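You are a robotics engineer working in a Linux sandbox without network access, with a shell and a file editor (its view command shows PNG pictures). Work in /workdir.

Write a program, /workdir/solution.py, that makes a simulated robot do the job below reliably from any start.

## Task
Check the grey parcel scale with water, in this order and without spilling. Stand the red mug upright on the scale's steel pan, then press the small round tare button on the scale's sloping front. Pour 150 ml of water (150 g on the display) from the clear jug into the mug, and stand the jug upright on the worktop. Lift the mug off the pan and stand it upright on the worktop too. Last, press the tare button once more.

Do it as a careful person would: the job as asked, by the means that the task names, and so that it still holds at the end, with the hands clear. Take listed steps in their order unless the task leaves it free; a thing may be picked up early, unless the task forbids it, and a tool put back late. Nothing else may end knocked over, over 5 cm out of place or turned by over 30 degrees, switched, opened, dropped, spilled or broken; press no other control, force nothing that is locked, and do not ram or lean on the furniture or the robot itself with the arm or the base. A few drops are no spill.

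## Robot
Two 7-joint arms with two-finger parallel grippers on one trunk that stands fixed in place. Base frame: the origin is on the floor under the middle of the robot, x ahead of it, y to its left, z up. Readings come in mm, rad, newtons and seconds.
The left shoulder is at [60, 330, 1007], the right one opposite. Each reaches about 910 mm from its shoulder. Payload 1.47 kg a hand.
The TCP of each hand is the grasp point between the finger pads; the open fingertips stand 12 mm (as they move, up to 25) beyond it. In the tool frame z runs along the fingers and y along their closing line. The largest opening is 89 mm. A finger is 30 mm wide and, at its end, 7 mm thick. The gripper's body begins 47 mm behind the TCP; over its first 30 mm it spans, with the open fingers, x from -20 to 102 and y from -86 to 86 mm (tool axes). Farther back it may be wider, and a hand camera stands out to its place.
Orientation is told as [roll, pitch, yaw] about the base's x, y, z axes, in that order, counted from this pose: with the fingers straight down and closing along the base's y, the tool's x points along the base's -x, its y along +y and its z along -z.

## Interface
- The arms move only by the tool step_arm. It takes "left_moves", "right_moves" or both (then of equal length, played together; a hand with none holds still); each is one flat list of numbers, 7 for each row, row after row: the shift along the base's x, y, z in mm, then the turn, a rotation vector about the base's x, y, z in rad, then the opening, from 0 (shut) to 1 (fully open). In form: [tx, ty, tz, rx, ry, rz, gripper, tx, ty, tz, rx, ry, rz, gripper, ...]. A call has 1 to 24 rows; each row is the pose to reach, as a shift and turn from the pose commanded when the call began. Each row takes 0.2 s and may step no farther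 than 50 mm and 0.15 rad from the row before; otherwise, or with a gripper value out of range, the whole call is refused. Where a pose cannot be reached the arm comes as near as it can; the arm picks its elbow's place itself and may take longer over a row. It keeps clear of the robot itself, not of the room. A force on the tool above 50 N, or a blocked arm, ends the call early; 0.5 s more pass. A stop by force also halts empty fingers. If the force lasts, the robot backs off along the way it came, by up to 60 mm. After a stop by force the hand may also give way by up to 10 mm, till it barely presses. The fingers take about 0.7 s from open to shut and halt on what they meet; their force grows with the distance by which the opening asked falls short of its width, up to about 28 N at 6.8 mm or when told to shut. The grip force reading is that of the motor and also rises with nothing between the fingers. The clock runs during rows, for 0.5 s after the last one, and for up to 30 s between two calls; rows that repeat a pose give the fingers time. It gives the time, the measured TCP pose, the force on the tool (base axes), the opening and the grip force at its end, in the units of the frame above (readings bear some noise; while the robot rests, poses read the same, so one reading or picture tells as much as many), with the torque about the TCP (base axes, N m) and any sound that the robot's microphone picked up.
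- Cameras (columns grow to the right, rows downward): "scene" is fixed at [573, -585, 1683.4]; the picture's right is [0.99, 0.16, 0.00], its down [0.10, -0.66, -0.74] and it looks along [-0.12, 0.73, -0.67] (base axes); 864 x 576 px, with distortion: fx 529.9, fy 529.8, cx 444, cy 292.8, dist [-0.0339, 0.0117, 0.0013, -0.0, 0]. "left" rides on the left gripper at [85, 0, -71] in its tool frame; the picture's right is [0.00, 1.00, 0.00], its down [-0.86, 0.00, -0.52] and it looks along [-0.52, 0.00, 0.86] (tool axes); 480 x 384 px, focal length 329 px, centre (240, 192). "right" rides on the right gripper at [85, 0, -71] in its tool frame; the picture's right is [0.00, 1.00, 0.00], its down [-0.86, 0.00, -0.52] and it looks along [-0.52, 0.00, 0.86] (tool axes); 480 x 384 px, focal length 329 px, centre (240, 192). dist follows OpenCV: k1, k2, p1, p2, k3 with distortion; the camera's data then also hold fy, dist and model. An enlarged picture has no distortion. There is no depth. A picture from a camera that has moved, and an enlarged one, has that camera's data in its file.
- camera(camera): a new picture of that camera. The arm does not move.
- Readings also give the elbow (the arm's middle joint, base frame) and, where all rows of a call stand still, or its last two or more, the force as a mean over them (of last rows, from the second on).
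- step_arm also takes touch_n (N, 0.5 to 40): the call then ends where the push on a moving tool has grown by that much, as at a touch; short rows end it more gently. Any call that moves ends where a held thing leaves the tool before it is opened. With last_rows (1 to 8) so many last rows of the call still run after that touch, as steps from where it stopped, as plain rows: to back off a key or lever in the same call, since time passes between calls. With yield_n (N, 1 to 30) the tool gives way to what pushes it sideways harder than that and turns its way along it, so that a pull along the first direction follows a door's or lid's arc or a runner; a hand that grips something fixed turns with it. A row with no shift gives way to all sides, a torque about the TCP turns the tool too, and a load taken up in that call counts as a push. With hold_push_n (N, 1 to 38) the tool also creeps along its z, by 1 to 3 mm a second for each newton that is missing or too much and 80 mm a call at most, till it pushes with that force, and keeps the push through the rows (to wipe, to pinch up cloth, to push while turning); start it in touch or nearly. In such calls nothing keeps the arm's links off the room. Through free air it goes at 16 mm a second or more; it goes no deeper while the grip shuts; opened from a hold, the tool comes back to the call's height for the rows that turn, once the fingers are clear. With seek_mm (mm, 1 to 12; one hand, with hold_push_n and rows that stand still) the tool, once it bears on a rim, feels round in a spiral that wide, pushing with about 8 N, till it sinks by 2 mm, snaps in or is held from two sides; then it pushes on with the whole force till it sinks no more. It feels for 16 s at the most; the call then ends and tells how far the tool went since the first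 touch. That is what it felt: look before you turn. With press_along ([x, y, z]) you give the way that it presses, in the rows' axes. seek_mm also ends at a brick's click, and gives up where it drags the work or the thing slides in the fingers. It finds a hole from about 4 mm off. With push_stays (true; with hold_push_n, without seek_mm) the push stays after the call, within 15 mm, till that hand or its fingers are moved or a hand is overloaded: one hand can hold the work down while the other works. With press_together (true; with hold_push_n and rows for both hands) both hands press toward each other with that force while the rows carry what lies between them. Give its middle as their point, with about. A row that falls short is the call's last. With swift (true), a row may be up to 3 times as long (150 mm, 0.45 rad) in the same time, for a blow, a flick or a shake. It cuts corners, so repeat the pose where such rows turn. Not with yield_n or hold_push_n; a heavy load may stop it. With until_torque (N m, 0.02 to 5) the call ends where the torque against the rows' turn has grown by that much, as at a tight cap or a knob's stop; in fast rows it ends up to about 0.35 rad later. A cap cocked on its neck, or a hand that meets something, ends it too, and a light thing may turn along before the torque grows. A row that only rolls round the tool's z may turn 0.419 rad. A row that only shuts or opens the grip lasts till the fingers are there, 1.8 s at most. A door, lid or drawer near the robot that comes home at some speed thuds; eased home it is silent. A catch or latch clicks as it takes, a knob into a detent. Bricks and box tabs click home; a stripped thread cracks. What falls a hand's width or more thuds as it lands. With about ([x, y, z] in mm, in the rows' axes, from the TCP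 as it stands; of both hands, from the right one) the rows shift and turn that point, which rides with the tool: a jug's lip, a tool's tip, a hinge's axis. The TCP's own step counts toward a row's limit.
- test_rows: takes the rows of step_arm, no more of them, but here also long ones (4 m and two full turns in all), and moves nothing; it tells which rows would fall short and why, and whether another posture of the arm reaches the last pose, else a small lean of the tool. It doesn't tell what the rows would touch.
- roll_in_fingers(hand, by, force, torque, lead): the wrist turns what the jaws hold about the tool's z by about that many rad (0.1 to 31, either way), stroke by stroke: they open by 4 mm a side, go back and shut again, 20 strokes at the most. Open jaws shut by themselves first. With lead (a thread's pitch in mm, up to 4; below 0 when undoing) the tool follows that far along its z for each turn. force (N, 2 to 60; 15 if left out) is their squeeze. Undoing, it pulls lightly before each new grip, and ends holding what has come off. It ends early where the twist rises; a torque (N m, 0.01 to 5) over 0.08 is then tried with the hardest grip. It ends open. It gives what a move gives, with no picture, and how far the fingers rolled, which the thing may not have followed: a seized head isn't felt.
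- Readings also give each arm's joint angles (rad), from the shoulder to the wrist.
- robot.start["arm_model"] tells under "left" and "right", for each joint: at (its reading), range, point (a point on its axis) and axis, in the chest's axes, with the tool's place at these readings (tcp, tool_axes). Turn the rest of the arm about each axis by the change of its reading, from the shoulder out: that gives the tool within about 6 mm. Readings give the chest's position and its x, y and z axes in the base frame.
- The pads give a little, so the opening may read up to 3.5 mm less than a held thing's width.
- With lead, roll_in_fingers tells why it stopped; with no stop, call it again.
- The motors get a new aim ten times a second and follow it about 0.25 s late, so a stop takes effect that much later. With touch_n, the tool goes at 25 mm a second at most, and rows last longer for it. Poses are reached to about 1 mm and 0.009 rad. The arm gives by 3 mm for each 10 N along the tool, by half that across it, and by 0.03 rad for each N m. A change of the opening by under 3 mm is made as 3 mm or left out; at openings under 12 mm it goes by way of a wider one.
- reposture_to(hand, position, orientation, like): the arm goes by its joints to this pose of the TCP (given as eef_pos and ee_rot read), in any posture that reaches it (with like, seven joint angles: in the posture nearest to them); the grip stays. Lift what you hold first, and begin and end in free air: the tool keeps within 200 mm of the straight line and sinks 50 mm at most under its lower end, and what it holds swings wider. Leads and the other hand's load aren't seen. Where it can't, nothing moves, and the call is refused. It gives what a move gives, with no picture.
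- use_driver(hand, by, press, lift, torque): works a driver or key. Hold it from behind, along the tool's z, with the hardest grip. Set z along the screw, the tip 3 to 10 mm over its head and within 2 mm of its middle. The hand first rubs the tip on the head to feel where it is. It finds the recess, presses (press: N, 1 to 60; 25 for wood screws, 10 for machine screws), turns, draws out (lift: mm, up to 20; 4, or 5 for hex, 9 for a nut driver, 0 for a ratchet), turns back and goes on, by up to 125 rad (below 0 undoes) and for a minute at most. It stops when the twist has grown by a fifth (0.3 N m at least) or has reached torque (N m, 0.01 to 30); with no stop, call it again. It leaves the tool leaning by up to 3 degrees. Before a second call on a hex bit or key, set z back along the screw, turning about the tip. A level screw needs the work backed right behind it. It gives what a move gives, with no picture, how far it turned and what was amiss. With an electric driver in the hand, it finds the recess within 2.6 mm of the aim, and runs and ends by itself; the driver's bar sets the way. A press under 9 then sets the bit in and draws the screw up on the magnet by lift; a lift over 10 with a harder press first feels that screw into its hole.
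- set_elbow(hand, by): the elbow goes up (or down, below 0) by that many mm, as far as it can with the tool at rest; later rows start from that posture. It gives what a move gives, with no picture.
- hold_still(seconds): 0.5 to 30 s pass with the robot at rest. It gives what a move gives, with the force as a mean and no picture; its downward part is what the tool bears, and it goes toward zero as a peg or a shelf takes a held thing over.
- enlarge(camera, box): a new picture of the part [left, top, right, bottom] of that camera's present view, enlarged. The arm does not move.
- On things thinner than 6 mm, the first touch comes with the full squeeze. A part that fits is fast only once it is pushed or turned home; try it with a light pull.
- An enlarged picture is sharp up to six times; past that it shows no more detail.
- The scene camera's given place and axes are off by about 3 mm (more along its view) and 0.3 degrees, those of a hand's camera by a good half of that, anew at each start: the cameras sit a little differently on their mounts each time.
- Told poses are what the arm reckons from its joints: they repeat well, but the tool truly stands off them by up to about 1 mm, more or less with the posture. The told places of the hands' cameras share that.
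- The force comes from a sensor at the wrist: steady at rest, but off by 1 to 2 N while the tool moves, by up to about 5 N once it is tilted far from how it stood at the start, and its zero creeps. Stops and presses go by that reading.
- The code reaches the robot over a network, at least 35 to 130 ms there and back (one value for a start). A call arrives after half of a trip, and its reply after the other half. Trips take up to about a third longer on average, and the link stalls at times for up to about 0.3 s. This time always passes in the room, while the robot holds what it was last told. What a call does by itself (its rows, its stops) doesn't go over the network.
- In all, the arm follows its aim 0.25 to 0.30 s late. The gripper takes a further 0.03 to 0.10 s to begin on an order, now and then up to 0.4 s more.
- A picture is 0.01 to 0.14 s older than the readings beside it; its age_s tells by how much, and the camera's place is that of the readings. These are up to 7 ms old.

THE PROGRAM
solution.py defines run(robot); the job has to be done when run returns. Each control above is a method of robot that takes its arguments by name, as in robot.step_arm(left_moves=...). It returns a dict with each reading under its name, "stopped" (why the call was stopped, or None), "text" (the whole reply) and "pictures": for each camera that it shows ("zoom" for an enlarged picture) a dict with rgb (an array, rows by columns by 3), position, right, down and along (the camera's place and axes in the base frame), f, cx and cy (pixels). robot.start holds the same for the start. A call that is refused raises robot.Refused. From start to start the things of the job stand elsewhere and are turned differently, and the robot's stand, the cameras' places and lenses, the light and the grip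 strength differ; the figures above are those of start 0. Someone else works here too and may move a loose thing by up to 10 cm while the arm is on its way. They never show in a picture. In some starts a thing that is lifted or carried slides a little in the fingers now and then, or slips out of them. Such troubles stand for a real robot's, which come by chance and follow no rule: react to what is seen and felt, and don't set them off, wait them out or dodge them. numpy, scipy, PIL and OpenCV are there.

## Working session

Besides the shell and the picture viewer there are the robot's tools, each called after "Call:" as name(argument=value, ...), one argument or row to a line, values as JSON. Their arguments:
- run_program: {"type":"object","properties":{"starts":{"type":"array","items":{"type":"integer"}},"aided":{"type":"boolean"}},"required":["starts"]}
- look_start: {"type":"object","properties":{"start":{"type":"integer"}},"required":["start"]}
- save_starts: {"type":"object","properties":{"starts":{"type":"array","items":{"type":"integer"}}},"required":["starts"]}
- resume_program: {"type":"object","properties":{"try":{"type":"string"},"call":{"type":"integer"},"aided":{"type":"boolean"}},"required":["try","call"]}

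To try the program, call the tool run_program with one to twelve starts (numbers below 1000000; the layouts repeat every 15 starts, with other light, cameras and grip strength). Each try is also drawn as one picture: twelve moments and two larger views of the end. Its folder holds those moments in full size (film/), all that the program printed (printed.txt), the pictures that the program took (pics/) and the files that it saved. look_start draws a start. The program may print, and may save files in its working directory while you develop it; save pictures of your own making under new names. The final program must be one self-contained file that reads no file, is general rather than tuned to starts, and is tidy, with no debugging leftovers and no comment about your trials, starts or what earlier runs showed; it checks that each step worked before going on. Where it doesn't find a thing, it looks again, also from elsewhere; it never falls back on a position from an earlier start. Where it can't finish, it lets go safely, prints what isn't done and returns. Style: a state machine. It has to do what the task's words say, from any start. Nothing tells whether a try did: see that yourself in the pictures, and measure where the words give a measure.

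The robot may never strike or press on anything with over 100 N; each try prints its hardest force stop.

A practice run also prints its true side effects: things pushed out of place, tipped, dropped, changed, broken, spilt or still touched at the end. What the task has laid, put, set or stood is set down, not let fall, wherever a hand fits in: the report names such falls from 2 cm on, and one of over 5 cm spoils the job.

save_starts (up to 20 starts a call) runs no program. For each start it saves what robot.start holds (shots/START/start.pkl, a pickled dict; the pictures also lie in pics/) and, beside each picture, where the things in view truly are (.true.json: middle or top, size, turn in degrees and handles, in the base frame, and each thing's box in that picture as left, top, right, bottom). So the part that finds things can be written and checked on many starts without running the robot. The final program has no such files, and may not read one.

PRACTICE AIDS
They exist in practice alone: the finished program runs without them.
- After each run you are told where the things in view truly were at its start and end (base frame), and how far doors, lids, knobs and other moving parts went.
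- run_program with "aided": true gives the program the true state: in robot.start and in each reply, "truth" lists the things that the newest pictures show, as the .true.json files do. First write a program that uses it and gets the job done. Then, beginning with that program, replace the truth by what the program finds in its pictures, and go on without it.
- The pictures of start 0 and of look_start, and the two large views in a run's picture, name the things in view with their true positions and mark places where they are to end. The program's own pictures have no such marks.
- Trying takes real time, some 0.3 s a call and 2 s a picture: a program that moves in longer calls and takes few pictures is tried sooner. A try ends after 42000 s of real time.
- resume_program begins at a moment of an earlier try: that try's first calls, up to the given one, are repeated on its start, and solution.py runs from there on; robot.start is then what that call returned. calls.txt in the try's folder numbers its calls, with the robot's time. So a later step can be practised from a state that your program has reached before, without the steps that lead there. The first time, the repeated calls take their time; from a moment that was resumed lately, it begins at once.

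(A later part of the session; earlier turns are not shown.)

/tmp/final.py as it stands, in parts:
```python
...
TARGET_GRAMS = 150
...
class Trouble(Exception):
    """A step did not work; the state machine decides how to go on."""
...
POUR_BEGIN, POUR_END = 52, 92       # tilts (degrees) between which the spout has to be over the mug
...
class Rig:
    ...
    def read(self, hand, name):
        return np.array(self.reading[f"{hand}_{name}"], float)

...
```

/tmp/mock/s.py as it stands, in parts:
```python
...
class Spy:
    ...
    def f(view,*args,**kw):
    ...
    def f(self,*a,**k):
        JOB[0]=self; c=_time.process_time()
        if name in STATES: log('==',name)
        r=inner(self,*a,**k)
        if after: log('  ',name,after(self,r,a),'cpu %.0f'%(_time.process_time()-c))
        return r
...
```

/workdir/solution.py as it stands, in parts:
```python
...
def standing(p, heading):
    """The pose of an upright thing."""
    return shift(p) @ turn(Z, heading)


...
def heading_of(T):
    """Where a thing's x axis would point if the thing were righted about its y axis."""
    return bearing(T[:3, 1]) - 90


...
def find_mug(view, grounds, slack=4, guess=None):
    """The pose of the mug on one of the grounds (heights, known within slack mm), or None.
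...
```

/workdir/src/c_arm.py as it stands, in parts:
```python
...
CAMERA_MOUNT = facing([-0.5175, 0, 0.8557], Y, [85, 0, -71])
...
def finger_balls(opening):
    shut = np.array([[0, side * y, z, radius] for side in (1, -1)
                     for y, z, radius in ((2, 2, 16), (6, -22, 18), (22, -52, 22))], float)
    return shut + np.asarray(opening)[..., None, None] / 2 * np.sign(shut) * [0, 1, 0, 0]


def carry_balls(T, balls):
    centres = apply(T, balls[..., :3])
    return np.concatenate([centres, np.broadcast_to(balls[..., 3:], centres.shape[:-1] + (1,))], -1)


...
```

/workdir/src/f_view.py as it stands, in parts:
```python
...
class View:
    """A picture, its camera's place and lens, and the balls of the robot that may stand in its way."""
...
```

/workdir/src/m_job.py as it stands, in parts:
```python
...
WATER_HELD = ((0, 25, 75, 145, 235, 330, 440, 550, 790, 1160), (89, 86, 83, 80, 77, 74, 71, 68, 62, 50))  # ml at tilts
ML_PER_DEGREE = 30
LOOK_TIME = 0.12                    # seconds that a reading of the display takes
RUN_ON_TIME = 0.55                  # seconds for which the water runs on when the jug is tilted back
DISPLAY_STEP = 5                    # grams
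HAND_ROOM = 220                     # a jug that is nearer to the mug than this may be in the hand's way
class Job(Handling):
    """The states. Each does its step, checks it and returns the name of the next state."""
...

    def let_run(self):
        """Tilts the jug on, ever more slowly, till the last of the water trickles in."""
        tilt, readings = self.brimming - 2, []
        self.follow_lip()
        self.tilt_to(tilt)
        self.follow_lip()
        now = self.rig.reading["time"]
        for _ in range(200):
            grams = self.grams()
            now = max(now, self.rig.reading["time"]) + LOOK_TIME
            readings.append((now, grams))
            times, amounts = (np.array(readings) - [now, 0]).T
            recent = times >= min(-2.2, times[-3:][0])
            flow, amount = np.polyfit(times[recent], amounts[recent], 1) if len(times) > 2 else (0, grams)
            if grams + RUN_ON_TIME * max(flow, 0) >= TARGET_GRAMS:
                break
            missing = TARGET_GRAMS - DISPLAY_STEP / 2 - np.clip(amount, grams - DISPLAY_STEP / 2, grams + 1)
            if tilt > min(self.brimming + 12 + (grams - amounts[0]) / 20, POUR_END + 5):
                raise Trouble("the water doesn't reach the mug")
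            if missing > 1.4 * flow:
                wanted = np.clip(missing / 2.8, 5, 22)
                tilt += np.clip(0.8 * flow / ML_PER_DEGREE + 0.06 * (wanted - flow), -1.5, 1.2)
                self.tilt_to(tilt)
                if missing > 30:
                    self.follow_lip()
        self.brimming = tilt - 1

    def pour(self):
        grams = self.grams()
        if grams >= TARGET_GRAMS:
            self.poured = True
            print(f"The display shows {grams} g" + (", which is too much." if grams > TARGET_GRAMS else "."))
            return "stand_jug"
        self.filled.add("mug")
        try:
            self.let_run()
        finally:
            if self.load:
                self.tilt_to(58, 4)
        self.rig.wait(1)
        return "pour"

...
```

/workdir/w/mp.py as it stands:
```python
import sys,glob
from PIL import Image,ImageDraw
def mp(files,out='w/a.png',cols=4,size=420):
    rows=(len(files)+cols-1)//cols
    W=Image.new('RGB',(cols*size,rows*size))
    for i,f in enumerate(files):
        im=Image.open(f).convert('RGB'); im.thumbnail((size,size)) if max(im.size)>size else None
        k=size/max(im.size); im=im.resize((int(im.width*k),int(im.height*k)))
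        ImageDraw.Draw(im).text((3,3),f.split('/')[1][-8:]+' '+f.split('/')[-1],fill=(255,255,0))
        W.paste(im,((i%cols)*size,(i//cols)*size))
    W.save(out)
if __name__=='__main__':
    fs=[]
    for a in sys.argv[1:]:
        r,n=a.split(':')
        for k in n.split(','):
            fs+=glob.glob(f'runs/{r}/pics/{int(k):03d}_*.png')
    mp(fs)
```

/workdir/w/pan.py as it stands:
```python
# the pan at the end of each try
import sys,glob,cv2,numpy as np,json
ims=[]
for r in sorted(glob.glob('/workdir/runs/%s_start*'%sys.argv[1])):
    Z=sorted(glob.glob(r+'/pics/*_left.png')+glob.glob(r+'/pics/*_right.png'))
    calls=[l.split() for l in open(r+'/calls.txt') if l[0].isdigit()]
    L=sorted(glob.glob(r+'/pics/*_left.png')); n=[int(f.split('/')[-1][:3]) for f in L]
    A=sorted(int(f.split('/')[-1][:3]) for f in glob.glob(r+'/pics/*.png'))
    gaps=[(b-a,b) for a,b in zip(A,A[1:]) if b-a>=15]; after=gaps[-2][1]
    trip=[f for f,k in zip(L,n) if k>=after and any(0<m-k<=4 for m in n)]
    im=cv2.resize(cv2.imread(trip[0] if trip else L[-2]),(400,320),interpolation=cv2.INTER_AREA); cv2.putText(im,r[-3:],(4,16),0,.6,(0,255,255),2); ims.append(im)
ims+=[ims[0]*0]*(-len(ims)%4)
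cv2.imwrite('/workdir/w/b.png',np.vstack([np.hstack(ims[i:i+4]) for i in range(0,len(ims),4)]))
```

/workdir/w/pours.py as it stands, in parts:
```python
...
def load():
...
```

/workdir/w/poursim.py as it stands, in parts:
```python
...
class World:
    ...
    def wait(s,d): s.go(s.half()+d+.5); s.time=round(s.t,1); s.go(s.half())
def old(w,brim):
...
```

View /workdir/w/a.png

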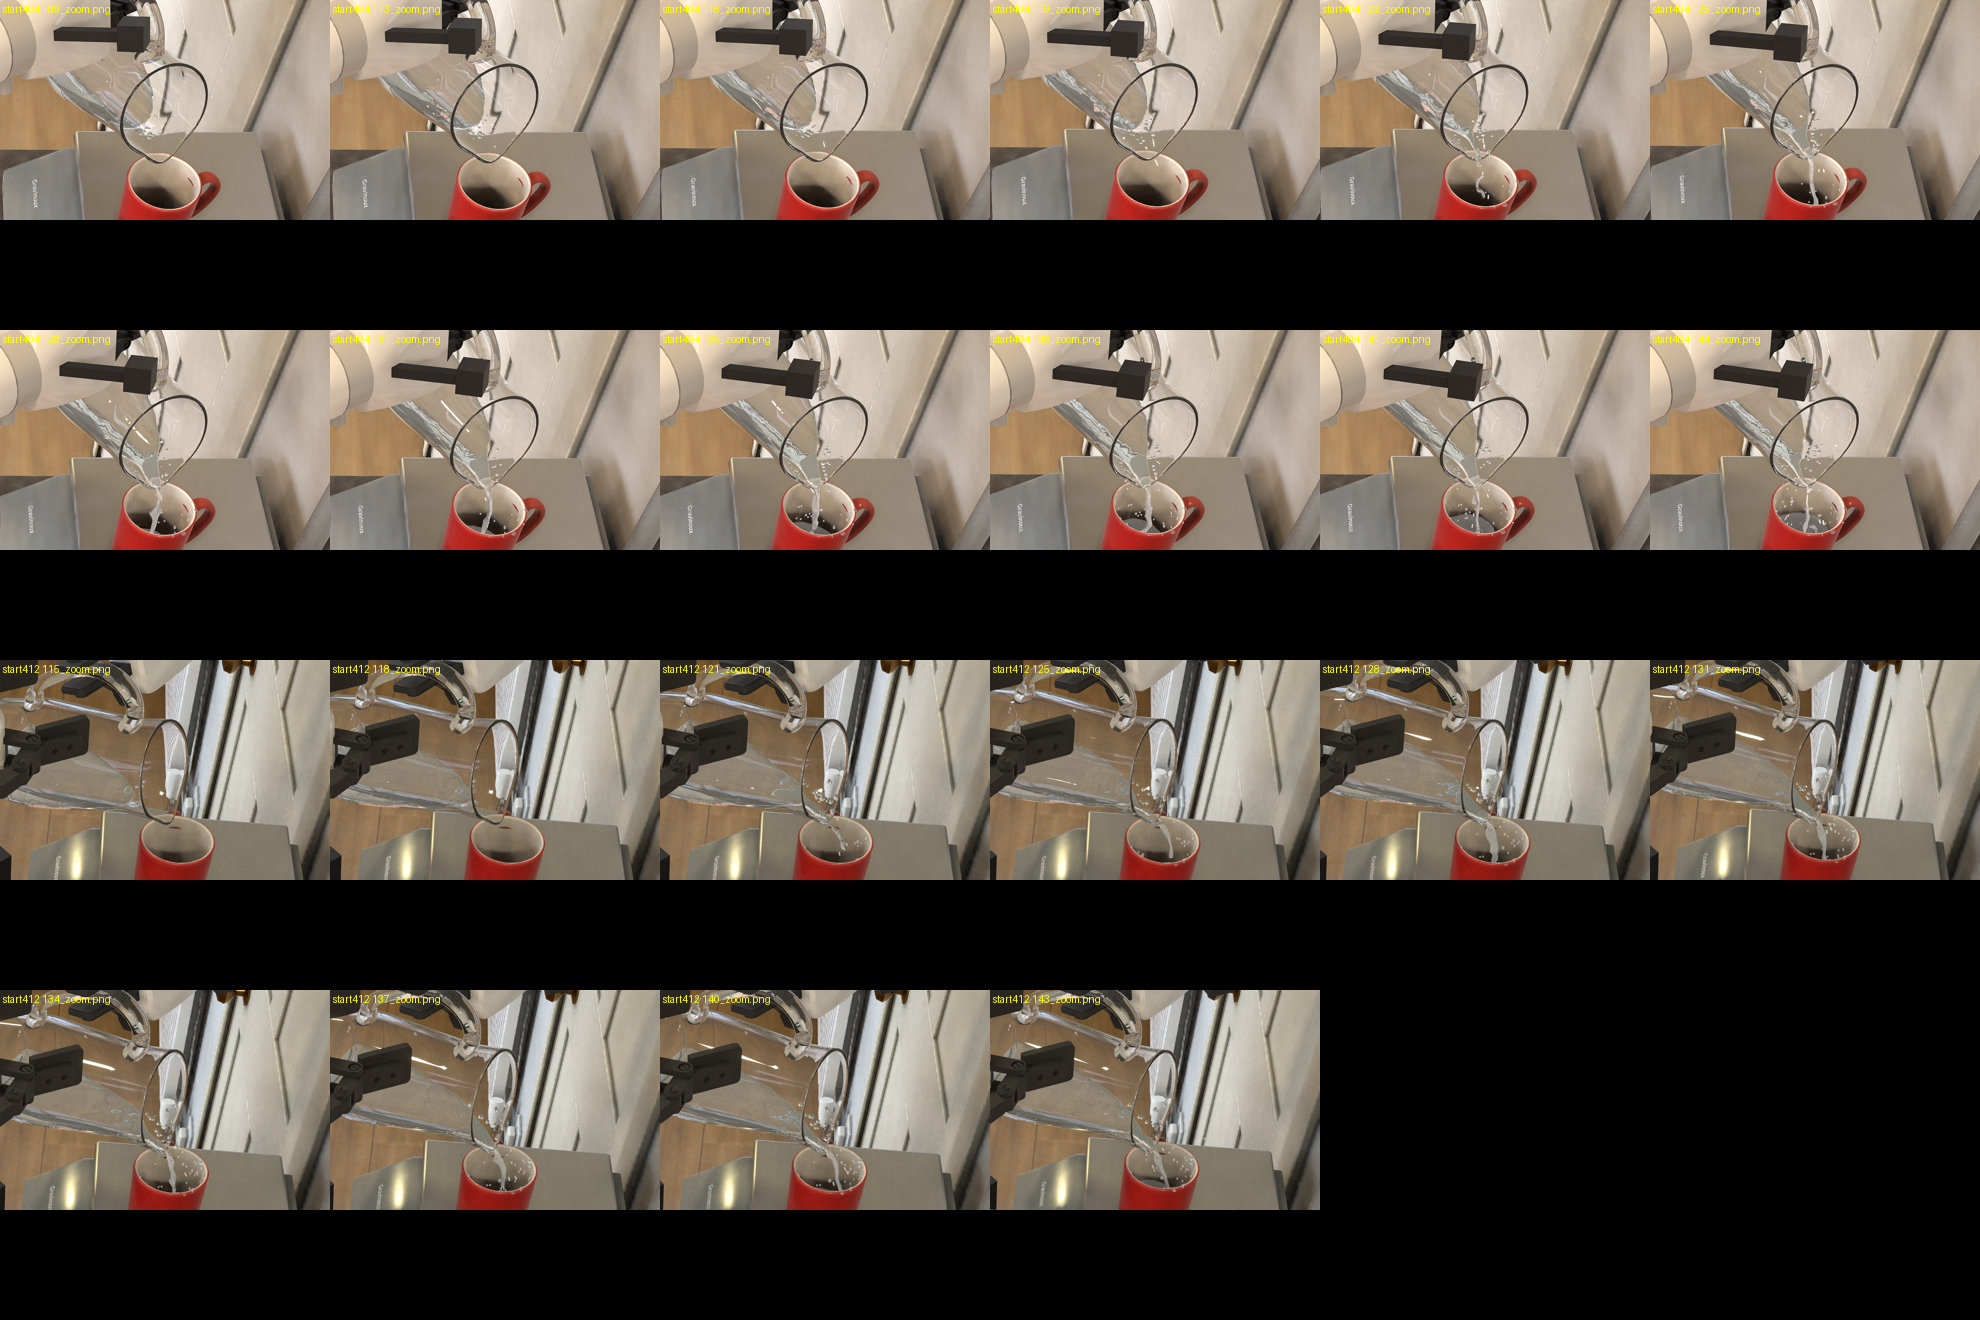

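View /workdir/w/b.png

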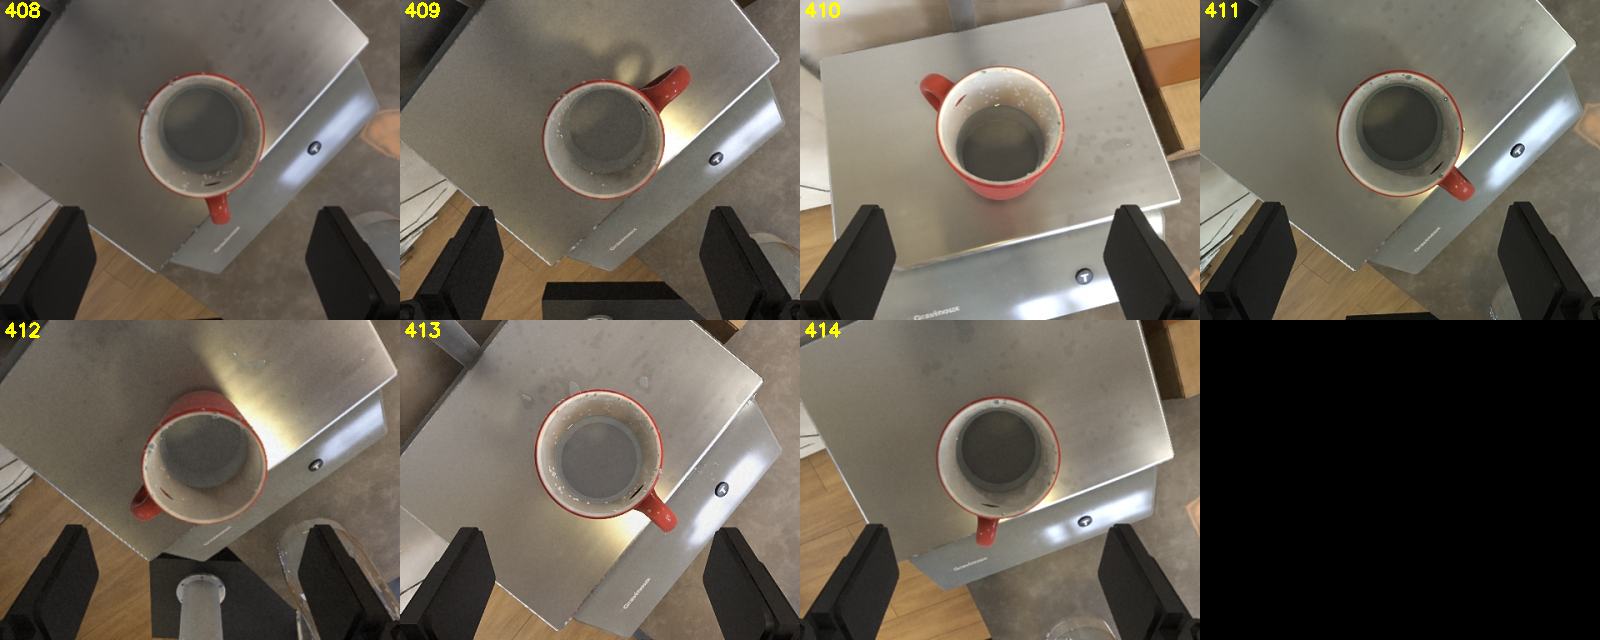

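```bash
cd /workdir; python3 - <<'E'
p='src/m_job.py'; s=open(p).read()
a=s.index('ML_PER_DEGREE = 30'); b=s.index('DISPLAY_STEP = 5')
s=s[:a]+'''FLOW_PER_DEGREE = 9                 # grams a second by which a further degree of tilt swells the stream
EBB_TIME = 2.6                      # time constant (seconds) with which the stream ebbs at a steady tilt
RUN_ON_TIME = 0.4                   # seconds for which the water runs on when the jug is tilted back
LOOK_TIME = 0.12                    # seconds that a reading of the display takes
'''+s[b:]
a=s.index('    def let_run(self):'); b=s.index('    def pour(self):')
s=s[:a]+'''    def let_run(self, at_first):
        """Tilts the jug on, ever more slowly, till the last of the water trickles in.

        Between the display's steps, the amount in the mug is reckoned from the flow.
        """
        tilt, amount, flow, swell = self.brimming - 2, at_first, 0.0, 0.0
        self.follow_lip()
        self.tilt_to(tilt)
        self.follow_lip()
        now = self.rig.reading["time"]
        for _ in range(400):
            grams = self.grams()
            before, now = now, max(now, self.rig.reading["time"]) + LOOK_TIME
            ebb = flow * (1 - np.exp((before - now) / EBB_TIME))
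            reckoned = amount + ebb * EBB_TIME
            amount = np.clip(reckoned, grams - DISPLAY_STEP / 2, grams + DISPLAY_STEP / 2)
            flow, swell = max(flow - ebb + swell + 0.25 * (amount - reckoned), 0), 0.0
            missing = TARGET_GRAMS - 1 - amount
            if missing < RUN_ON_TIME * flow:
                break
            if tilt > min(self.brimming + 12 + (grams - at_first) / 20, POUR_END + 5):
                raise Trouble("the water doesn't reach the mug")
            further = np.clip(0.1 * (np.clip(missing / 3.3, 3.5, 25) - flow), -1.5, 1.2)
            # The display goes unread during a move, so none is begun just before the end.
            if missing > 1.8 * flow and (abs(further) > 0.15 or missing > 30):
                tilt, swell = tilt + further, FLOW_PER_DEGREE * further
                self.tilt_to(tilt)
                if missing > 12:
                    self.follow_lip()
        self.brimming = tilt

'''+s[b:]
s=s.replace("            self.let_run()\n","            self.let_run(grams)\n")
open(p,'w').write(s)
E
python3 w/final.py; cat > w/poursim4.py <<'E'
import sys; sys.path.insert(0,'w'); sys.path.insert(0,'.')
from poursim import *
import solution as S
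from multiprocessing import Pool
class Stub:
    def __init__(s,w,brim,slide): s.w=w; s.brimming=brim; s.rig=s; s.slide=slide
    reading=property(lambda s:{'time':s.w.time})
    def grams(s):
        w=s.w
        if s.slide and w.m>w.when: w.b+=w.r.uniform(-1.5,3); w.when=999
        return w.grams()
    def tilt_to(s,a): s.w.tilt_to(a)
    def follow_lip(s): s.w.lip()
    time=property(lambda s:s.w.time)
    def lip(s): s.w.lip()
def one(a):
    seed,mode,which=a; w=World(seed); brim=0; w.when=w.r.uniform(5,148)
    if mode=='topup': w.m=w.r.uniform(143,147.4); w.b=-w.m/w.g+w.r.uniform(-.8,1.5)+(which=='old'); w.h=[(w.m,0)]*60
    for n in range(9):
        g=w.grams()
        if g>=150: break
        j=Stub(w,brim,mode=='slide')
        if which=='old': brim=old(j,brim)
        else: S.Job.let_run(j,g); brim=j.brimming
        w.tilt_to(-18,4); w.wait(1)
    return w.m,n,w.t,w.looks,max(q for _,q in w.h)
with Pool(2) as p:
  for which in('old','new'):
    for mode in('plain','slide','topup'):
        r=np.array(p.map(one,[(s,mode,which) for s in range(1000,2000)]))
        print(which,mode,'over %.1f%% again %.1f%% mean %.1f sd %.1f range %.1f %.1f time %.0f looks %.0f/%d peak %.0f/%.0f'%(100*(r[:,0]>=152.5).mean(),100*(r[:,1]>1).mean(),r[:,0].mean(),r[:,0].std(),r[:,0].min(),r[:,0].max(),r[:,2].mean(),r[:,3].mean(),r[:,3].max(),r[:,4].mean(),r[:,4].max()))
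E
timeout 500 python3 w/poursim4.py; grep -n ML_PER solution.py
```

```text
2107 lines; long: [] while: 0
unused local laid_mugs {'arm'}
undefined set()
old plain over 3.7% again 27.5% mean 149.6 sd 1.4 range 147.5 156.8 time 26 looks 30/51 peak 22/30
old slide over 5.4% again 29.2% mean 149.7 sd 1.6 range 147.5 168.6 time 27 looks 30/58 peak 23/47
old topup over 7.5% again 1.3% mean 150.0 sd 1.6 range 147.5 156.2 time 19 looks 17/32 peak 3/8
new plain over 0.0% again 0.3% mean 149.6 sd 0.8 range 147.5 152.5 time 30 looks 65/175 peak 18/25
new slide over 2.0% again 0.4% mean 149.7 sd 1.0 range 147.5 158.1 time 33 looks 68/271 peak 19/42
new topup over 0.0% again 1.6% mean 148.8 sd 0.7 range 147.5 151.4 time 35 looks 180/419 peak 2/5
```

```bash
cd /workdir; cp solution.py w/solution_final_043.py; cp -r src src_bak_043
```

```text
(no output)
```

Call:
run_program(
  starts=[500,501,502,503,504,505],
  aided=false,
)

```text
start 500: the program ran to its end; ended at 319 s after 286 calls; force stops 0; side effects: none; picture: runs/043_start500/film.png
truly, at the start (base frame, mm): mug middle [583.0, -47.0, 957.0], turned 14.0 degrees; parcel scale pan top [872.0, 158.0, 1015.0], turned -90.0 degrees; parcel scale tare button middle [708.0, 98.0, 974.0], slid to -0.0 (shut 0.0, open 2.0); water jug middle [560.0, 205.0, 1015.0], turned 113.0 degrees; short worktop top [740.0, -20.0, 910.0], turned 0.0 degrees
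truly, at the end (base frame, mm): mug middle [582.0, -47.0, 957.0], turned 8.0 degrees; parcel scale pan top [872.0, 158.0, 1015.0], turned -90.0 degrees; parcel scale tare button middle [708.0, 98.0, 974.0], slid to -0.0 (shut 0.0, open 2.0); water jug middle [558.0, 205.0, 1015.0], turned 111.0 degrees; short worktop top [740.0, -20.0, 910.0], turned 0.0 degrees
truly, parts that move: parcel scale tare button slides from 0 (shut) to 2 (open) mm: -0 at the start, -0 to 2 on the way, -0 at the end
The display shows 150 g.
standing the mug in its place: the mug has slipped out of the fingers
Water may be spilt: the mug slipped out with water inside.
The last step is done.

start 501: the program ran to its end; ended at 292 s after 287 calls; force stops 0; side effects: none; picture: runs/043_start501/film.png
truly, at the start (base frame, mm): mug middle [579.0, 23.0, 957.0], turned 152.0 degrees; parcel scale pan top [718.0, 322.0, 1015.0], turned -45.0 degrees; parcel scale tare button middle [645.0, 164.0, 974.0], slid to -0.0 (shut 0.0, open 2.0); water jug middle [402.0, 116.0, 1015.0], turned 5.0 degrees; short worktop top [714.0, 120.0, 910.0], turned 45.0 degrees; parcel scale middle [704.0, 307.0, 1120.0], turned -45.0 degrees
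truly, at the end (base frame, mm): mug middle [580.0, 25.0, 957.0], turned 144.0 degrees; parcel scale pan top [718.0, 322.0, 1015.0], turned -45.0 degrees; parcel scale tare button middle [645.0, 164.0, 974.0], slid to -0.0 (shut 0.0, open 2.0); water jug middle [397.0, 128.0, 1015.0], turned 0.0 degrees; short worktop top [714.0, 120.0, 910.0], turned 45.0 degrees
truly, parts that move: parcel scale tare button slides from 0 (shut) to 2 (open) mm: -0 at the start, -0 to 1.1 on the way, -0 at the end
The display shows 150 g.
The last step is done.

start 502: the program ran to its end; ended at 432 s after 314 calls; force stops 0; side effects: none; picture: runs/043_start502/film.png
truly, at the start (base frame, mm): mug middle [486.0, 33.0, 957.0], turned 145.0 degrees; parcel scale pan top [589.0, 380.0, 1015.0], turned -45.0 degrees; parcel scale tare button middle [516.0, 222.0, 974.0], slid to -0.0 (shut 0.0, open 2.0); water jug middle [332.0, 168.0, 1015.0], turned 163.0 degrees; short worktop top [643.0, 120.0, 910.0], turned 45.0 degrees; parcel scale middle [575.0, 366.0, 1120.0], turned -45.0 degrees
truly, at the end (base frame, mm): mug middle [500.0, 37.0, 957.0], turned 101.0 degrees; parcel scale pan top [589.0, 380.0, 1015.0], turned -45.0 degrees; parcel scale tare button middle [516.0, 222.0, 974.0], slid to -0.0 (shut 0.0, open 2.0); water jug middle [329.0, 170.0, 1015.0], turned 164.0 degrees; short worktop top [643.0, 120.0, 910.0], turned 45.0 degrees
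truly, parts that move: parcel scale tare button slides from 0 (shut) to 2 (open) mm: -0 at the start, -0 to 2 on the way, -0 at the end
The display shows 150 g.
taking the mug: the mug has been moved
taking the mug: the mug has been moved
taking the mug: the mug has been moved
taking the mug: the mug has been moved
taking the mug: the mug has been moved
The last step is done.

start 503: the program ran to its end; ended at 306 s after 341 calls; force stops 0; side effects: none; picture: runs/043_start503/film.png
truly, at the start (base frame, mm): mug middle [590.0, -65.0, 957.0], turned -154.0 degrees; parcel scale pan top [675.0, 293.0, 1015.0], turned -45.0 degrees; parcel scale tare button middle [602.0, 135.0, 974.0], slid to -0.0 (shut 0.0, open 2.0); water jug middle [399.0, -8.0, 1015.0], turned 112.0 degrees; short worktop top [714.0, 49.0, 910.0], turned 45.0 degrees
truly, at the end (base frame, mm): mug middle [591.0, -53.0, 957.0], turned 154.0 degrees; parcel scale pan top [675.0, 293.0, 1015.0], turned -45.0 degrees; parcel scale tare button middle [602.0, 135.0, 974.0], slid to -0.0 (shut 0.0, open 2.0); water jug middle [384.0, -20.0, 1015.0], turned 112.0 degrees; short worktop top [714.0, 49.0, 910.0], turned 45.0 degrees
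truly, parts that move: parcel scale tare button slides from 0 (shut) to 2 (open) mm: -0 at the start, -0 to 1.5 on the way, -0 at the end
taking the mug: the mug has been moved
The display shows 150 g.
The last step is done.

start 504: the program ran to its end; ended at 311 s after 275 calls; force stops 0; side effects: none; picture: runs/043_start504/film.png
truly, at the start (base frame, mm): mug middle [335.0, -79.0, 957.0], turned -153.0 degrees; parcel scale pan top [685.0, 91.0, 1015.0], turned -90.0 degrees; parcel scale tare button middle [521.0, 31.0, 974.0], slid to -0.0 (shut 0.0, open 2.0); water jug middle [314.0, 101.0, 1015.0], turned 22.0 degrees; short worktop top [540.0, -120.0, 910.0], turned 0.0 degrees
truly, at the end (base frame, mm): mug middle [338.0, -61.0, 957.0], turned 140.0 degrees; parcel scale pan top [685.0, 91.0, 1015.0], turned -90.0 degrees; parcel scale tare button middle [521.0, 31.0, 974.0], slid to -0.0 (shut 0.0, open 2.0); water jug middle [315.0, 103.0, 1015.0], turned 24.0 degrees; short worktop top [540.0, -120.0, 910.0], turned 0.0 degrees
truly, parts that move: parcel scale tare button slides from 0 (shut) to 2 (open) mm: -0 at the start, -0 to 1.4 on the way, -0 at the end
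The display shows 150 g.
The last step is done.

start 505: the program ran to its end; ended at 308 s after 296 calls; force stops 0; side effects: none; picture: runs/043_start505/film.png
truly, at the start (base frame, mm): mug middle [602.0, -80.0, 957.0], turned -99.0 degrees; parcel scale pan top [684.0, 285.0, 1015.0], turned -45.0 degrees; parcel scale tare button middle [611.0, 127.0, 974.0], slid to -0.0 (shut 0.0, open 2.0); water jug middle [388.0, 18.0, 1015.0], turned 102.0 degrees; short worktop top [679.0, 85.0, 910.0], turned 45.0 degrees
truly, at the end (base frame, mm): mug middle [607.0, -83.0, 957.0], turned -84.0 degrees; parcel scale pan top [684.0, 285.0, 1015.0], turned -45.0 degrees; parcel scale tare button middle [611.0, 127.0, 974.0], slid to -0.0 (shut 0.0, open 2.0); water jug middle [369.0, 8.0, 1015.0], turned 101.0 degrees; short worktop top [679.0, 85.0, 910.0], turned 45.0 degrees
truly, parts that move: parcel scale tare button slides from 0 (shut) to 2 (open) mm: -0 at the start, -0 to 1.4 on the way, -0 at the end
The display shows 150 g.
The last step is done.
```

```bash
cd /workdir; cmp solution.py w/solution_final_043.py && echo same; ls runs/043_start502/pics/*.png | xargs -n1 basename | tail -48 | tr '\n' ' '; echo; python3 - <<'E'
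import sys,glob; sys.path.insert(0,'w')
from mp import mp
fs=[f for f in sorted(glob.glob('runs/043_start502/pics/*.png')) if int(f.split('/')[-1][:3])>225 and 'zoom' not in f]
print(len(fs)); mp(fs[:20],cols=5,size=340)
E
cat src/j_mug.py
```

```text
same
200_zoom.png 201_zoom.png 202_zoom.png 203_zoom.png 206_zoom.png 236_zoom.png 237_zoom.png 242_left.png 243_zoom.png 245_left.png 247_left.png 250_left.png 251_zoom.png 255_left.png 256_zoom.png 258_left.png 260_left.png 263_left.png 264_zoom.png 268_left.png 269_zoom.png 271_left.png 273_left.png 275_left.png 277_zoom.png 281_left.png 282_zoom.png 284_left.png 286_left.png 288_left.png 289_zoom.png 293_left.png 294_zoom.png 296_left.png 299_left.png 301_left.png 302_zoom.png 306_left.png 307_zoom.png 309_left.png 311_left.png 339_left.png 340_zoom.png 341_zoom.png 344_zoom.png 350_zoom.png 353_zoom.png 354_zoom.png 
24


# ---------------------------------------------------------------- finding the mug

MUG_HANDLE = np.array([[x, 0, z] for x, z in ((46, 78), (52, 83), (60, 82), (68, 75), (73, 62), (71, 47), (64, 33),
                                              (54, 23), (46, 18))], float)


def middle_height(tilt):
    """How high the middle of a tilted mug is over the ground."""
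    return MUG_MIDDLE[2] * abs(np.cos(np.radians(tilt))) + MUG_RADIUS * np.sin(np.radians(tilt))


def mug_body(eye):
    """The white mouth in its red rim, and the outline of as much of the red wall as the eye sees."""
    curves, out = [], np.hypot(*eye[:2])
    mouth_seen = (eye[2] - MUG_HEIGHT) / norm(eye - MUG_HEIGHT * Z)
    if mouth_seen > 0.05:
        curves += [Curve(circle(MUG_RADIUS - 1, MUG_HEIGHT, 28), sign, weight * min(mouth_seen / 0.3, 1))
                   for sign, weight in (("red rim at right", 1), ("white at left", 0.4))]
    if out > MUG_RADIUS:
        near, half = bearing(eye), np.degrees(np.arccos(MUG_RADIUS / out))
        across = np.linspace(-0.8, 0.8, 9) * half
        outline = [apply(turn(Z, near + k * half), stroke([MUG_RADIUS, 0, a], [MUG_RADIUS, 0, b], 7))
                   for k, a, b in ((1, 0, MUG_HEIGHT), (-1, MUG_HEIGHT, 0))]
        outline += [arc(MUG_RADIUS - 1.5, 3, near + across if eye[2] > 0 else near + 180 - across),
                    arc(MUG_RADIUS - 1, MUG_HEIGHT, near - across)]
        weight = min(3 * (out - MUG_RADIUS) / norm(eye - MUG_MIDDLE), 1)
        curves += [Curve(points, "red at left", weight) for points in outline]
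    return curves


def with_handle(view, fit, guess):
    """The fit, turned about its axis till the handle lies on red beside the body, or shows in relief before it."""
    body, middle = fit.pose, apply(fit.pose, MUG_MIDDLE)
    turned = variants(body, body, np.outer(np.arange(0, 360, 4), [0, 0, 0, 0, 0, 1]))
    points = apply(turned, MUG_HANDLE)
    rays = points[..., None, :] + np.linspace(-130, 130, 26)[:, None] * unit(points - view.eye)[..., None, :]
    rays = apply(inv(body), rays) - MUG_MIDDLE
    in_body = (np.hypot(rays[..., 0], rays[..., 1]) < MUG_RADIUS + 3) & (np.abs(rays[..., 2]) < MUG_MIDDLE[2] + 3)
    seen = ~in_body[..., :13].any(-1) & view.sees(points.reshape(-1, 3), spare=-8).reshape(points.shape[:2])
    pixels, mm = view.project(points), view.pixels_per_mm(middle)
    red, around = (view.sample("redness", pixels, blur * mm) for blur in (1.5, 9))
    across = mm * unit(np.gradient(pixels, axis=1)[..., ::-1] * [1, -1] + 1e-9)
    shades, reds = (np.array([view.sample(layer, pixels + k * across, 1.5 * mm) for k in (-10, -3, 3, 10)])
                    for layer in ("brightness", "redness"))
    relief = np.tanh(np.abs(shades[[0, 3]] - shades[[1, 2]]).min(0) / 0.2) * reds[[0, 3]].min(0)
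    score = (seen * np.where(in_body.any(-1), 0.6 * relief - 0.07, red - np.maximum(around, 0.25))).mean(1)
    # The handle can't be in the ground, and that of a lying mug rolls down to it.
    score -= points[..., 2].min(1) < middle[2] - middle_height(lean_of(body))
    score -= 0.15 * (lean_of(body) > 84) * np.abs(turned[:, 2, 0] + 0.42)
    if guess is not None:
        unmoved = norm(body[:3, 3] - guess[:3, 3]) < 12
        score += (0.08 if unmoved else 0.02) * turned[:, :3, 0] @ guess[:3, 0]
    score = (np.roll(score, 1) + score + np.roll(score, -1)) / 3
    return Fit(turned[score.argmax()], fit.score + 0.2 * score.max(), fit.share)


def red_patches(view):
    """The rays through the middles of the largest red patches."""
    red = cv2.morphologyEx((view.layer("redness") > 0.5).astype(np.uint8), cv2.MORPH_CLOSE, np.ones((5, 5)))
    hulls = [cv2.convexHull(c) for c in cv2.findContours(red, cv2.RETR_EXTERNAL, cv2.CHAIN_APPROX_SIMPLE)[0]]
    hulls = sorted((hull for hull in hulls if cv2.contourArea(hull) > 100), key=cv2.contourArea)
    return [view.ray(cv2.minAreaRect(hull)[0]) for hull in hulls[-3:]]


def fit_mug(view, start, slack, reach=50):
    """The mug's body within reach mm of the pose start and about slack mm of its height.

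    A fallen mug may point elsewhere than the start does, and one that leans on something may have any tilt.
    """
    fallen, leaning = has_fallen(start), has_fallen(start) and abs(lean_of(start) - 90) > 5
    frame, slack = standing(apply(start, MUG_MIDDLE), bearing(start[:3, 2])), slack + 6 * leaning
    extent = [reach, reach, 0, 0, 15 * leaning, 15 * fallen]
    offset = scatter([view], mug_body, start, frame, extent, reach ** 2 // 3, 5, 1, MUG_MIDDLE)[0]
    return settle([view], mug_body, start, frame, [4, 4, slack, 0, 8 * leaning, 8 * fallen], narrowing(5, 1.5, 10),
                  [FREE, FREE, slack, 1, FREE, FREE], offset)


def find_mug(view, grounds, slack=4, guess=None):
    """The pose of the mug on one of the grounds (heights, known within slack mm), or None.

    With a guess at its pose, it is also looked for lying and leaning.
    """
    def starts(tilt, azimuths):
        for ray, ground, azimuth in itertools.product(red_patches(view), grounds, azimuths):
            middle = view.eye + ray * (ground + middle_height(tilt) + 5 - view.eye[2]) / min(ray[2], -0.1) - 5 * Z
            yield standing(middle, azimuth) @ turn(Y, tilt) @ shift(-MUG_MIDDLE)

    fits = [fit_mug(view, start, slack) for start in starts(0, [0])]
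    if guess is not None:
        fits += [fit_mug(view, guess, slack, reach) for reach in (20, 110)]
        if not best_fit(fits, 0.7 if has_fallen(guess) else 0.55):
            fits += [fit_mug(view, start, slack) for tilt in (90, 50) for start in starts(tilt, range(0, 360, 30))]
    fits = [fit for fit in fits if fit.score > 0.36 and not has_fallen(fit.pose)
            or fit.score > 0.55 and fit.share > 0.6 and lean_of(fit.pose) > 25]
    best = best_fit([with_handle(view, fit, guess) for fit in fits], 0)
    return best and best.pose
```

View /workdir/w/a.png

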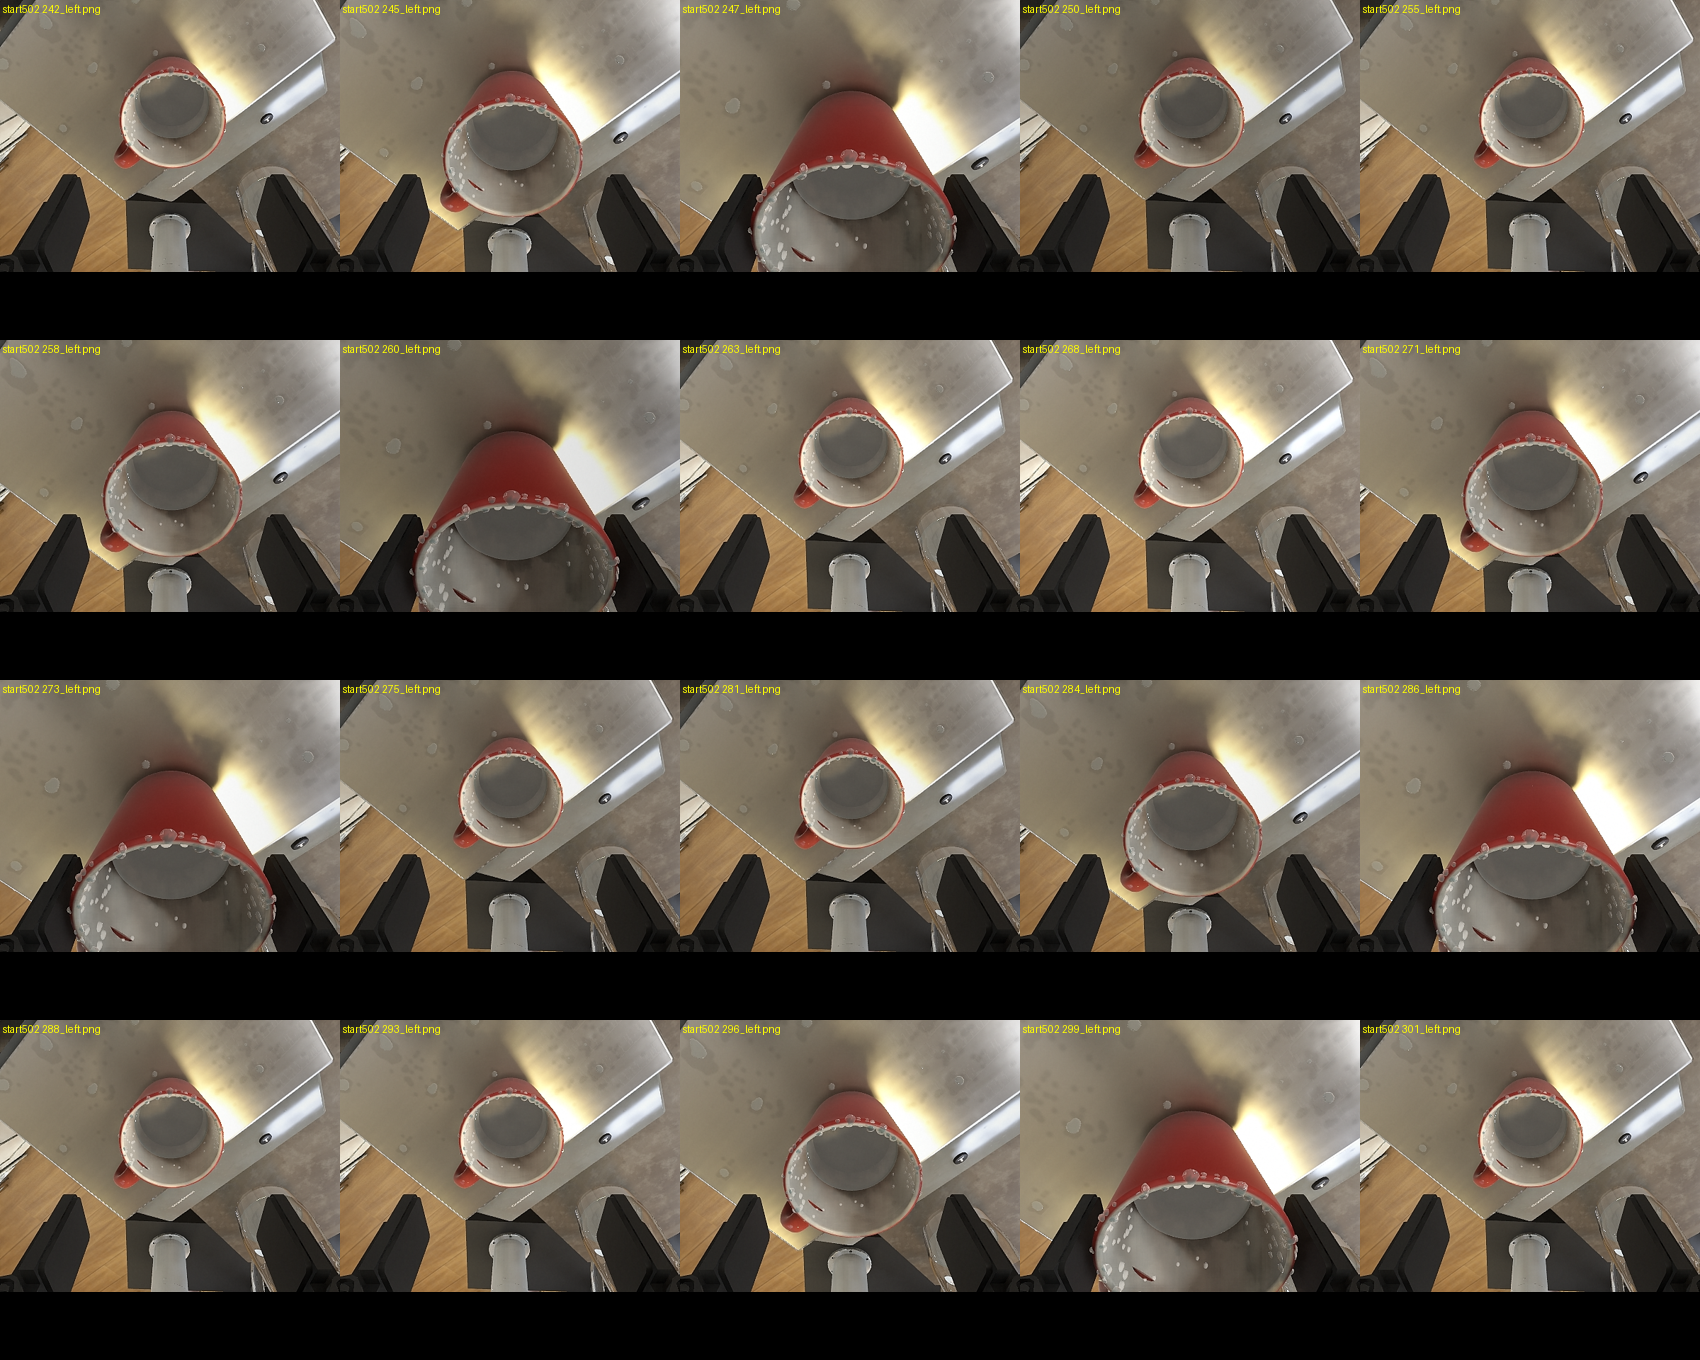

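```bash
cd /workdir; cat src/f_view.py | sed -n 1,60p; grep -n "def finger_balls" -A10 src/c_arm.py; cat > w/t_502.py <<'E'
import sys,json,glob; sys.path.insert(0,'.')
import numpy as np
from PIL import Image
from solution import *
np.set_printoptions(precision=1,suppress=True)
def view(f,cam):
    p=json.load(open(f[:-4]+'.json')); p['rgb']=np.array(Image.open(f).convert('RGB'))
    v=View(p); tool=v.place@inv(CAMERA_MOUNT)
    return View(p,cam,carry_balls(tool,finger_balls(89)))
if __name__=='__main__':
    g=standing([560,352,1013],130)
    for f in sorted(glob.glob('runs/043_start502/pics/*_left.png')):
        n=int(f.split('/')[-1][:3])
        if 240<n<312:
            s=find_mug(view(f,'left'),(910.4,1013.4),4,g)
            print(n,None if s is None else (s[:3,3],round(heading_of(s)))); g=g if s is None else s
E
python3 w/t_502.py; python3 w/pan.py 043
```

```text
# ---------------------------------------------------------------- pictures

class View:
    """A picture, its camera's place and lens, and the balls of the robot that may stand in its way."""

    def __init__(self, picture, camera=None, blinds=np.zeros((0, 4))):
        self.camera, self.rgb, self.blinds = camera, picture["rgb"], blinds
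        self.place = pose(np.column_stack([picture["right"], picture["down"], picture["along"]]), picture["position"])
        self.focal = np.array([picture["f"], picture.get("fy", picture["f"])])
        self.centre = np.array([picture["cx"], picture["cy"]])
        self.distortion = picture.get("dist")
        self.size = np.array(self.rgb.shape[1::-1])
        self.layers = {}

    @property
    def eye(self):
        return self.place[:3, 3]

    def project(self, points):
        """Pixels of points in the base frame; what lies behind the camera lands far outside the picture."""
        p = (points - self.eye) @ self.place[:3, :3]
        xy = np.where(p[..., 2:] > 20, np.clip(p[..., :2] / np.maximum(p[..., 2:], 20), -2, 2), -2)
        if self.distortion is not None:
            k1, k2, p1, p2, k3 = self.distortion
            r2 = (xy ** 2).sum(-1, keepdims=True)
            xy = xy * (1 + r2 * (k1 + r2 * (k2 + r2 * k3)) + 2 * (xy @ [p2, p1])[..., None]) + r2 * [p2, p1]
        return xy * self.focal + self.centre

    def ray(self, pixel):
        xy = (np.asarray(pixel, float) - self.centre) / self.focal
        if self.distortion is not None:
            xy = cv2.undistortPoints(xy.reshape(1, 1, 2), np.eye(3), np.asarray(self.distortion)).ravel()
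        return unit(self.place[:3, :3] @ [*xy, 1])

    def pixels_per_mm(self, point):
        return self.focal[0] / max((point - self.eye) @ self.place[:3, 2], 20)

    def contains(self, pixels, margin=0):
        return np.all((pixels > margin) & (pixels < self.size - margin), -1)

    def sees(self, points, spare=0):
        """Which of the points lie in the picture, with no part of the robot before them."""
        rays, centres = points - self.eye, self.blinds[:, :3] - self.eye
        along = np.clip(rays @ centres.T / (rays ** 2).sum(1, keepdims=True), 0, 1)
        passing = norm(along[..., None] * rays[:, None] - centres, axis=-1)
        return self.contains(self.project(points), 3) & np.all(passing > self.blinds[:, 3] + spare, 1)

    def layer(self, kind, blur=0):
        """One measure of the picture's colours, blurred by about that many pixels."""
        blur = blur and 1.4 ** round(np.log(blur) / np.log(1.4))
        if (kind, blur) not in self.layers:
            r, g, b = np.moveaxis(self.rgb.astype(np.float32), -1, 0)
            if blur:
                layer = cv2.GaussianBlur(self.layer(kind), (0, 0), blur)
            elif kind == "brightness":
                layer = np.log((r + g + b) / 3 + 25)
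            elif kind == "warmth":
                layer = (r - g) / (r + g + 30)
            elif kind == "redness":
                layer = np.clip(((r - np.maximum(g, b)) / (r + 12) - 0.42) / 0.16, 0, 1)
18:def finger_balls(opening):
19-    shut = np.array([[0, side * y, z, radius] for side in (1, -1)
20-                     for y, z, radius in ((2, 2, 16), (6, -22, 18), (22, -52, 22))], float)
21-    return shut + np.asarray(opening)[..., None, None] / 2 * np.sign(shut) * [0, 1, 0, 0]
22-
23-
24-def carry_balls(T, balls):
25-    centres = apply(T, balls[..., :3])
26-    return np.concatenate([centres, np.broadcast_to(balls[..., 3:], centres.shape[:-1] + (1,))], -1)
27-
28-
242 (array([ 554.5,  351.7, 1012.3]), -220)
245 (array([ 554.5,  351.3, 1012.2]), -220)
247 (array([ 477.1,  337.4, 1058.6]), -223)
250 (array([ 554.5,  351.7, 1012.4]), -220)
255 (array([ 554.5,  351.6, 1012.4]), -220)
258 (array([ 554.5,  351.4, 1012. ]), -220)
260 (array([ 554.5,  351.8, 1010.6]), -220)
263 (array([ 554.1,  352.1, 1011.1]), -220)
268 (array([ 554.3,  352.1, 1011.5]), -220)
271 (array([ 554.5,  351.3, 1012. ]), -220)
273 (array([ 478.5,  338.1, 1059.6]), -218)
275 (array([ 555.1,  351.6, 1013.3]), -220)
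281 (array([ 554.8,  351.8, 1012.2]), -220)
284 (array([ 554.7,  351.5, 1012.2]), -220)
286 (array([ 518.2,  326.6, 1031. ]), -220)
288 (array([ 554.5,  351.9, 1012.9]), -220)
293 (array([ 554.6,  351.8, 1012.7]), -220)
296 (array([ 554.4,  351.1, 1012.2]), -220)
299 (array([ 519.6,  328.5, 1029.4]), -220)
301 (array([ 554.8,  351.7, 1012.7]), -220)
306 (array([ 554.2,  351.8, 1012.2]), -220)
309 (array([ 554.6,  351.5, 1012.1]), -220)
311 (array([ 554.4,  351.5, 1010.4]), -220)
```

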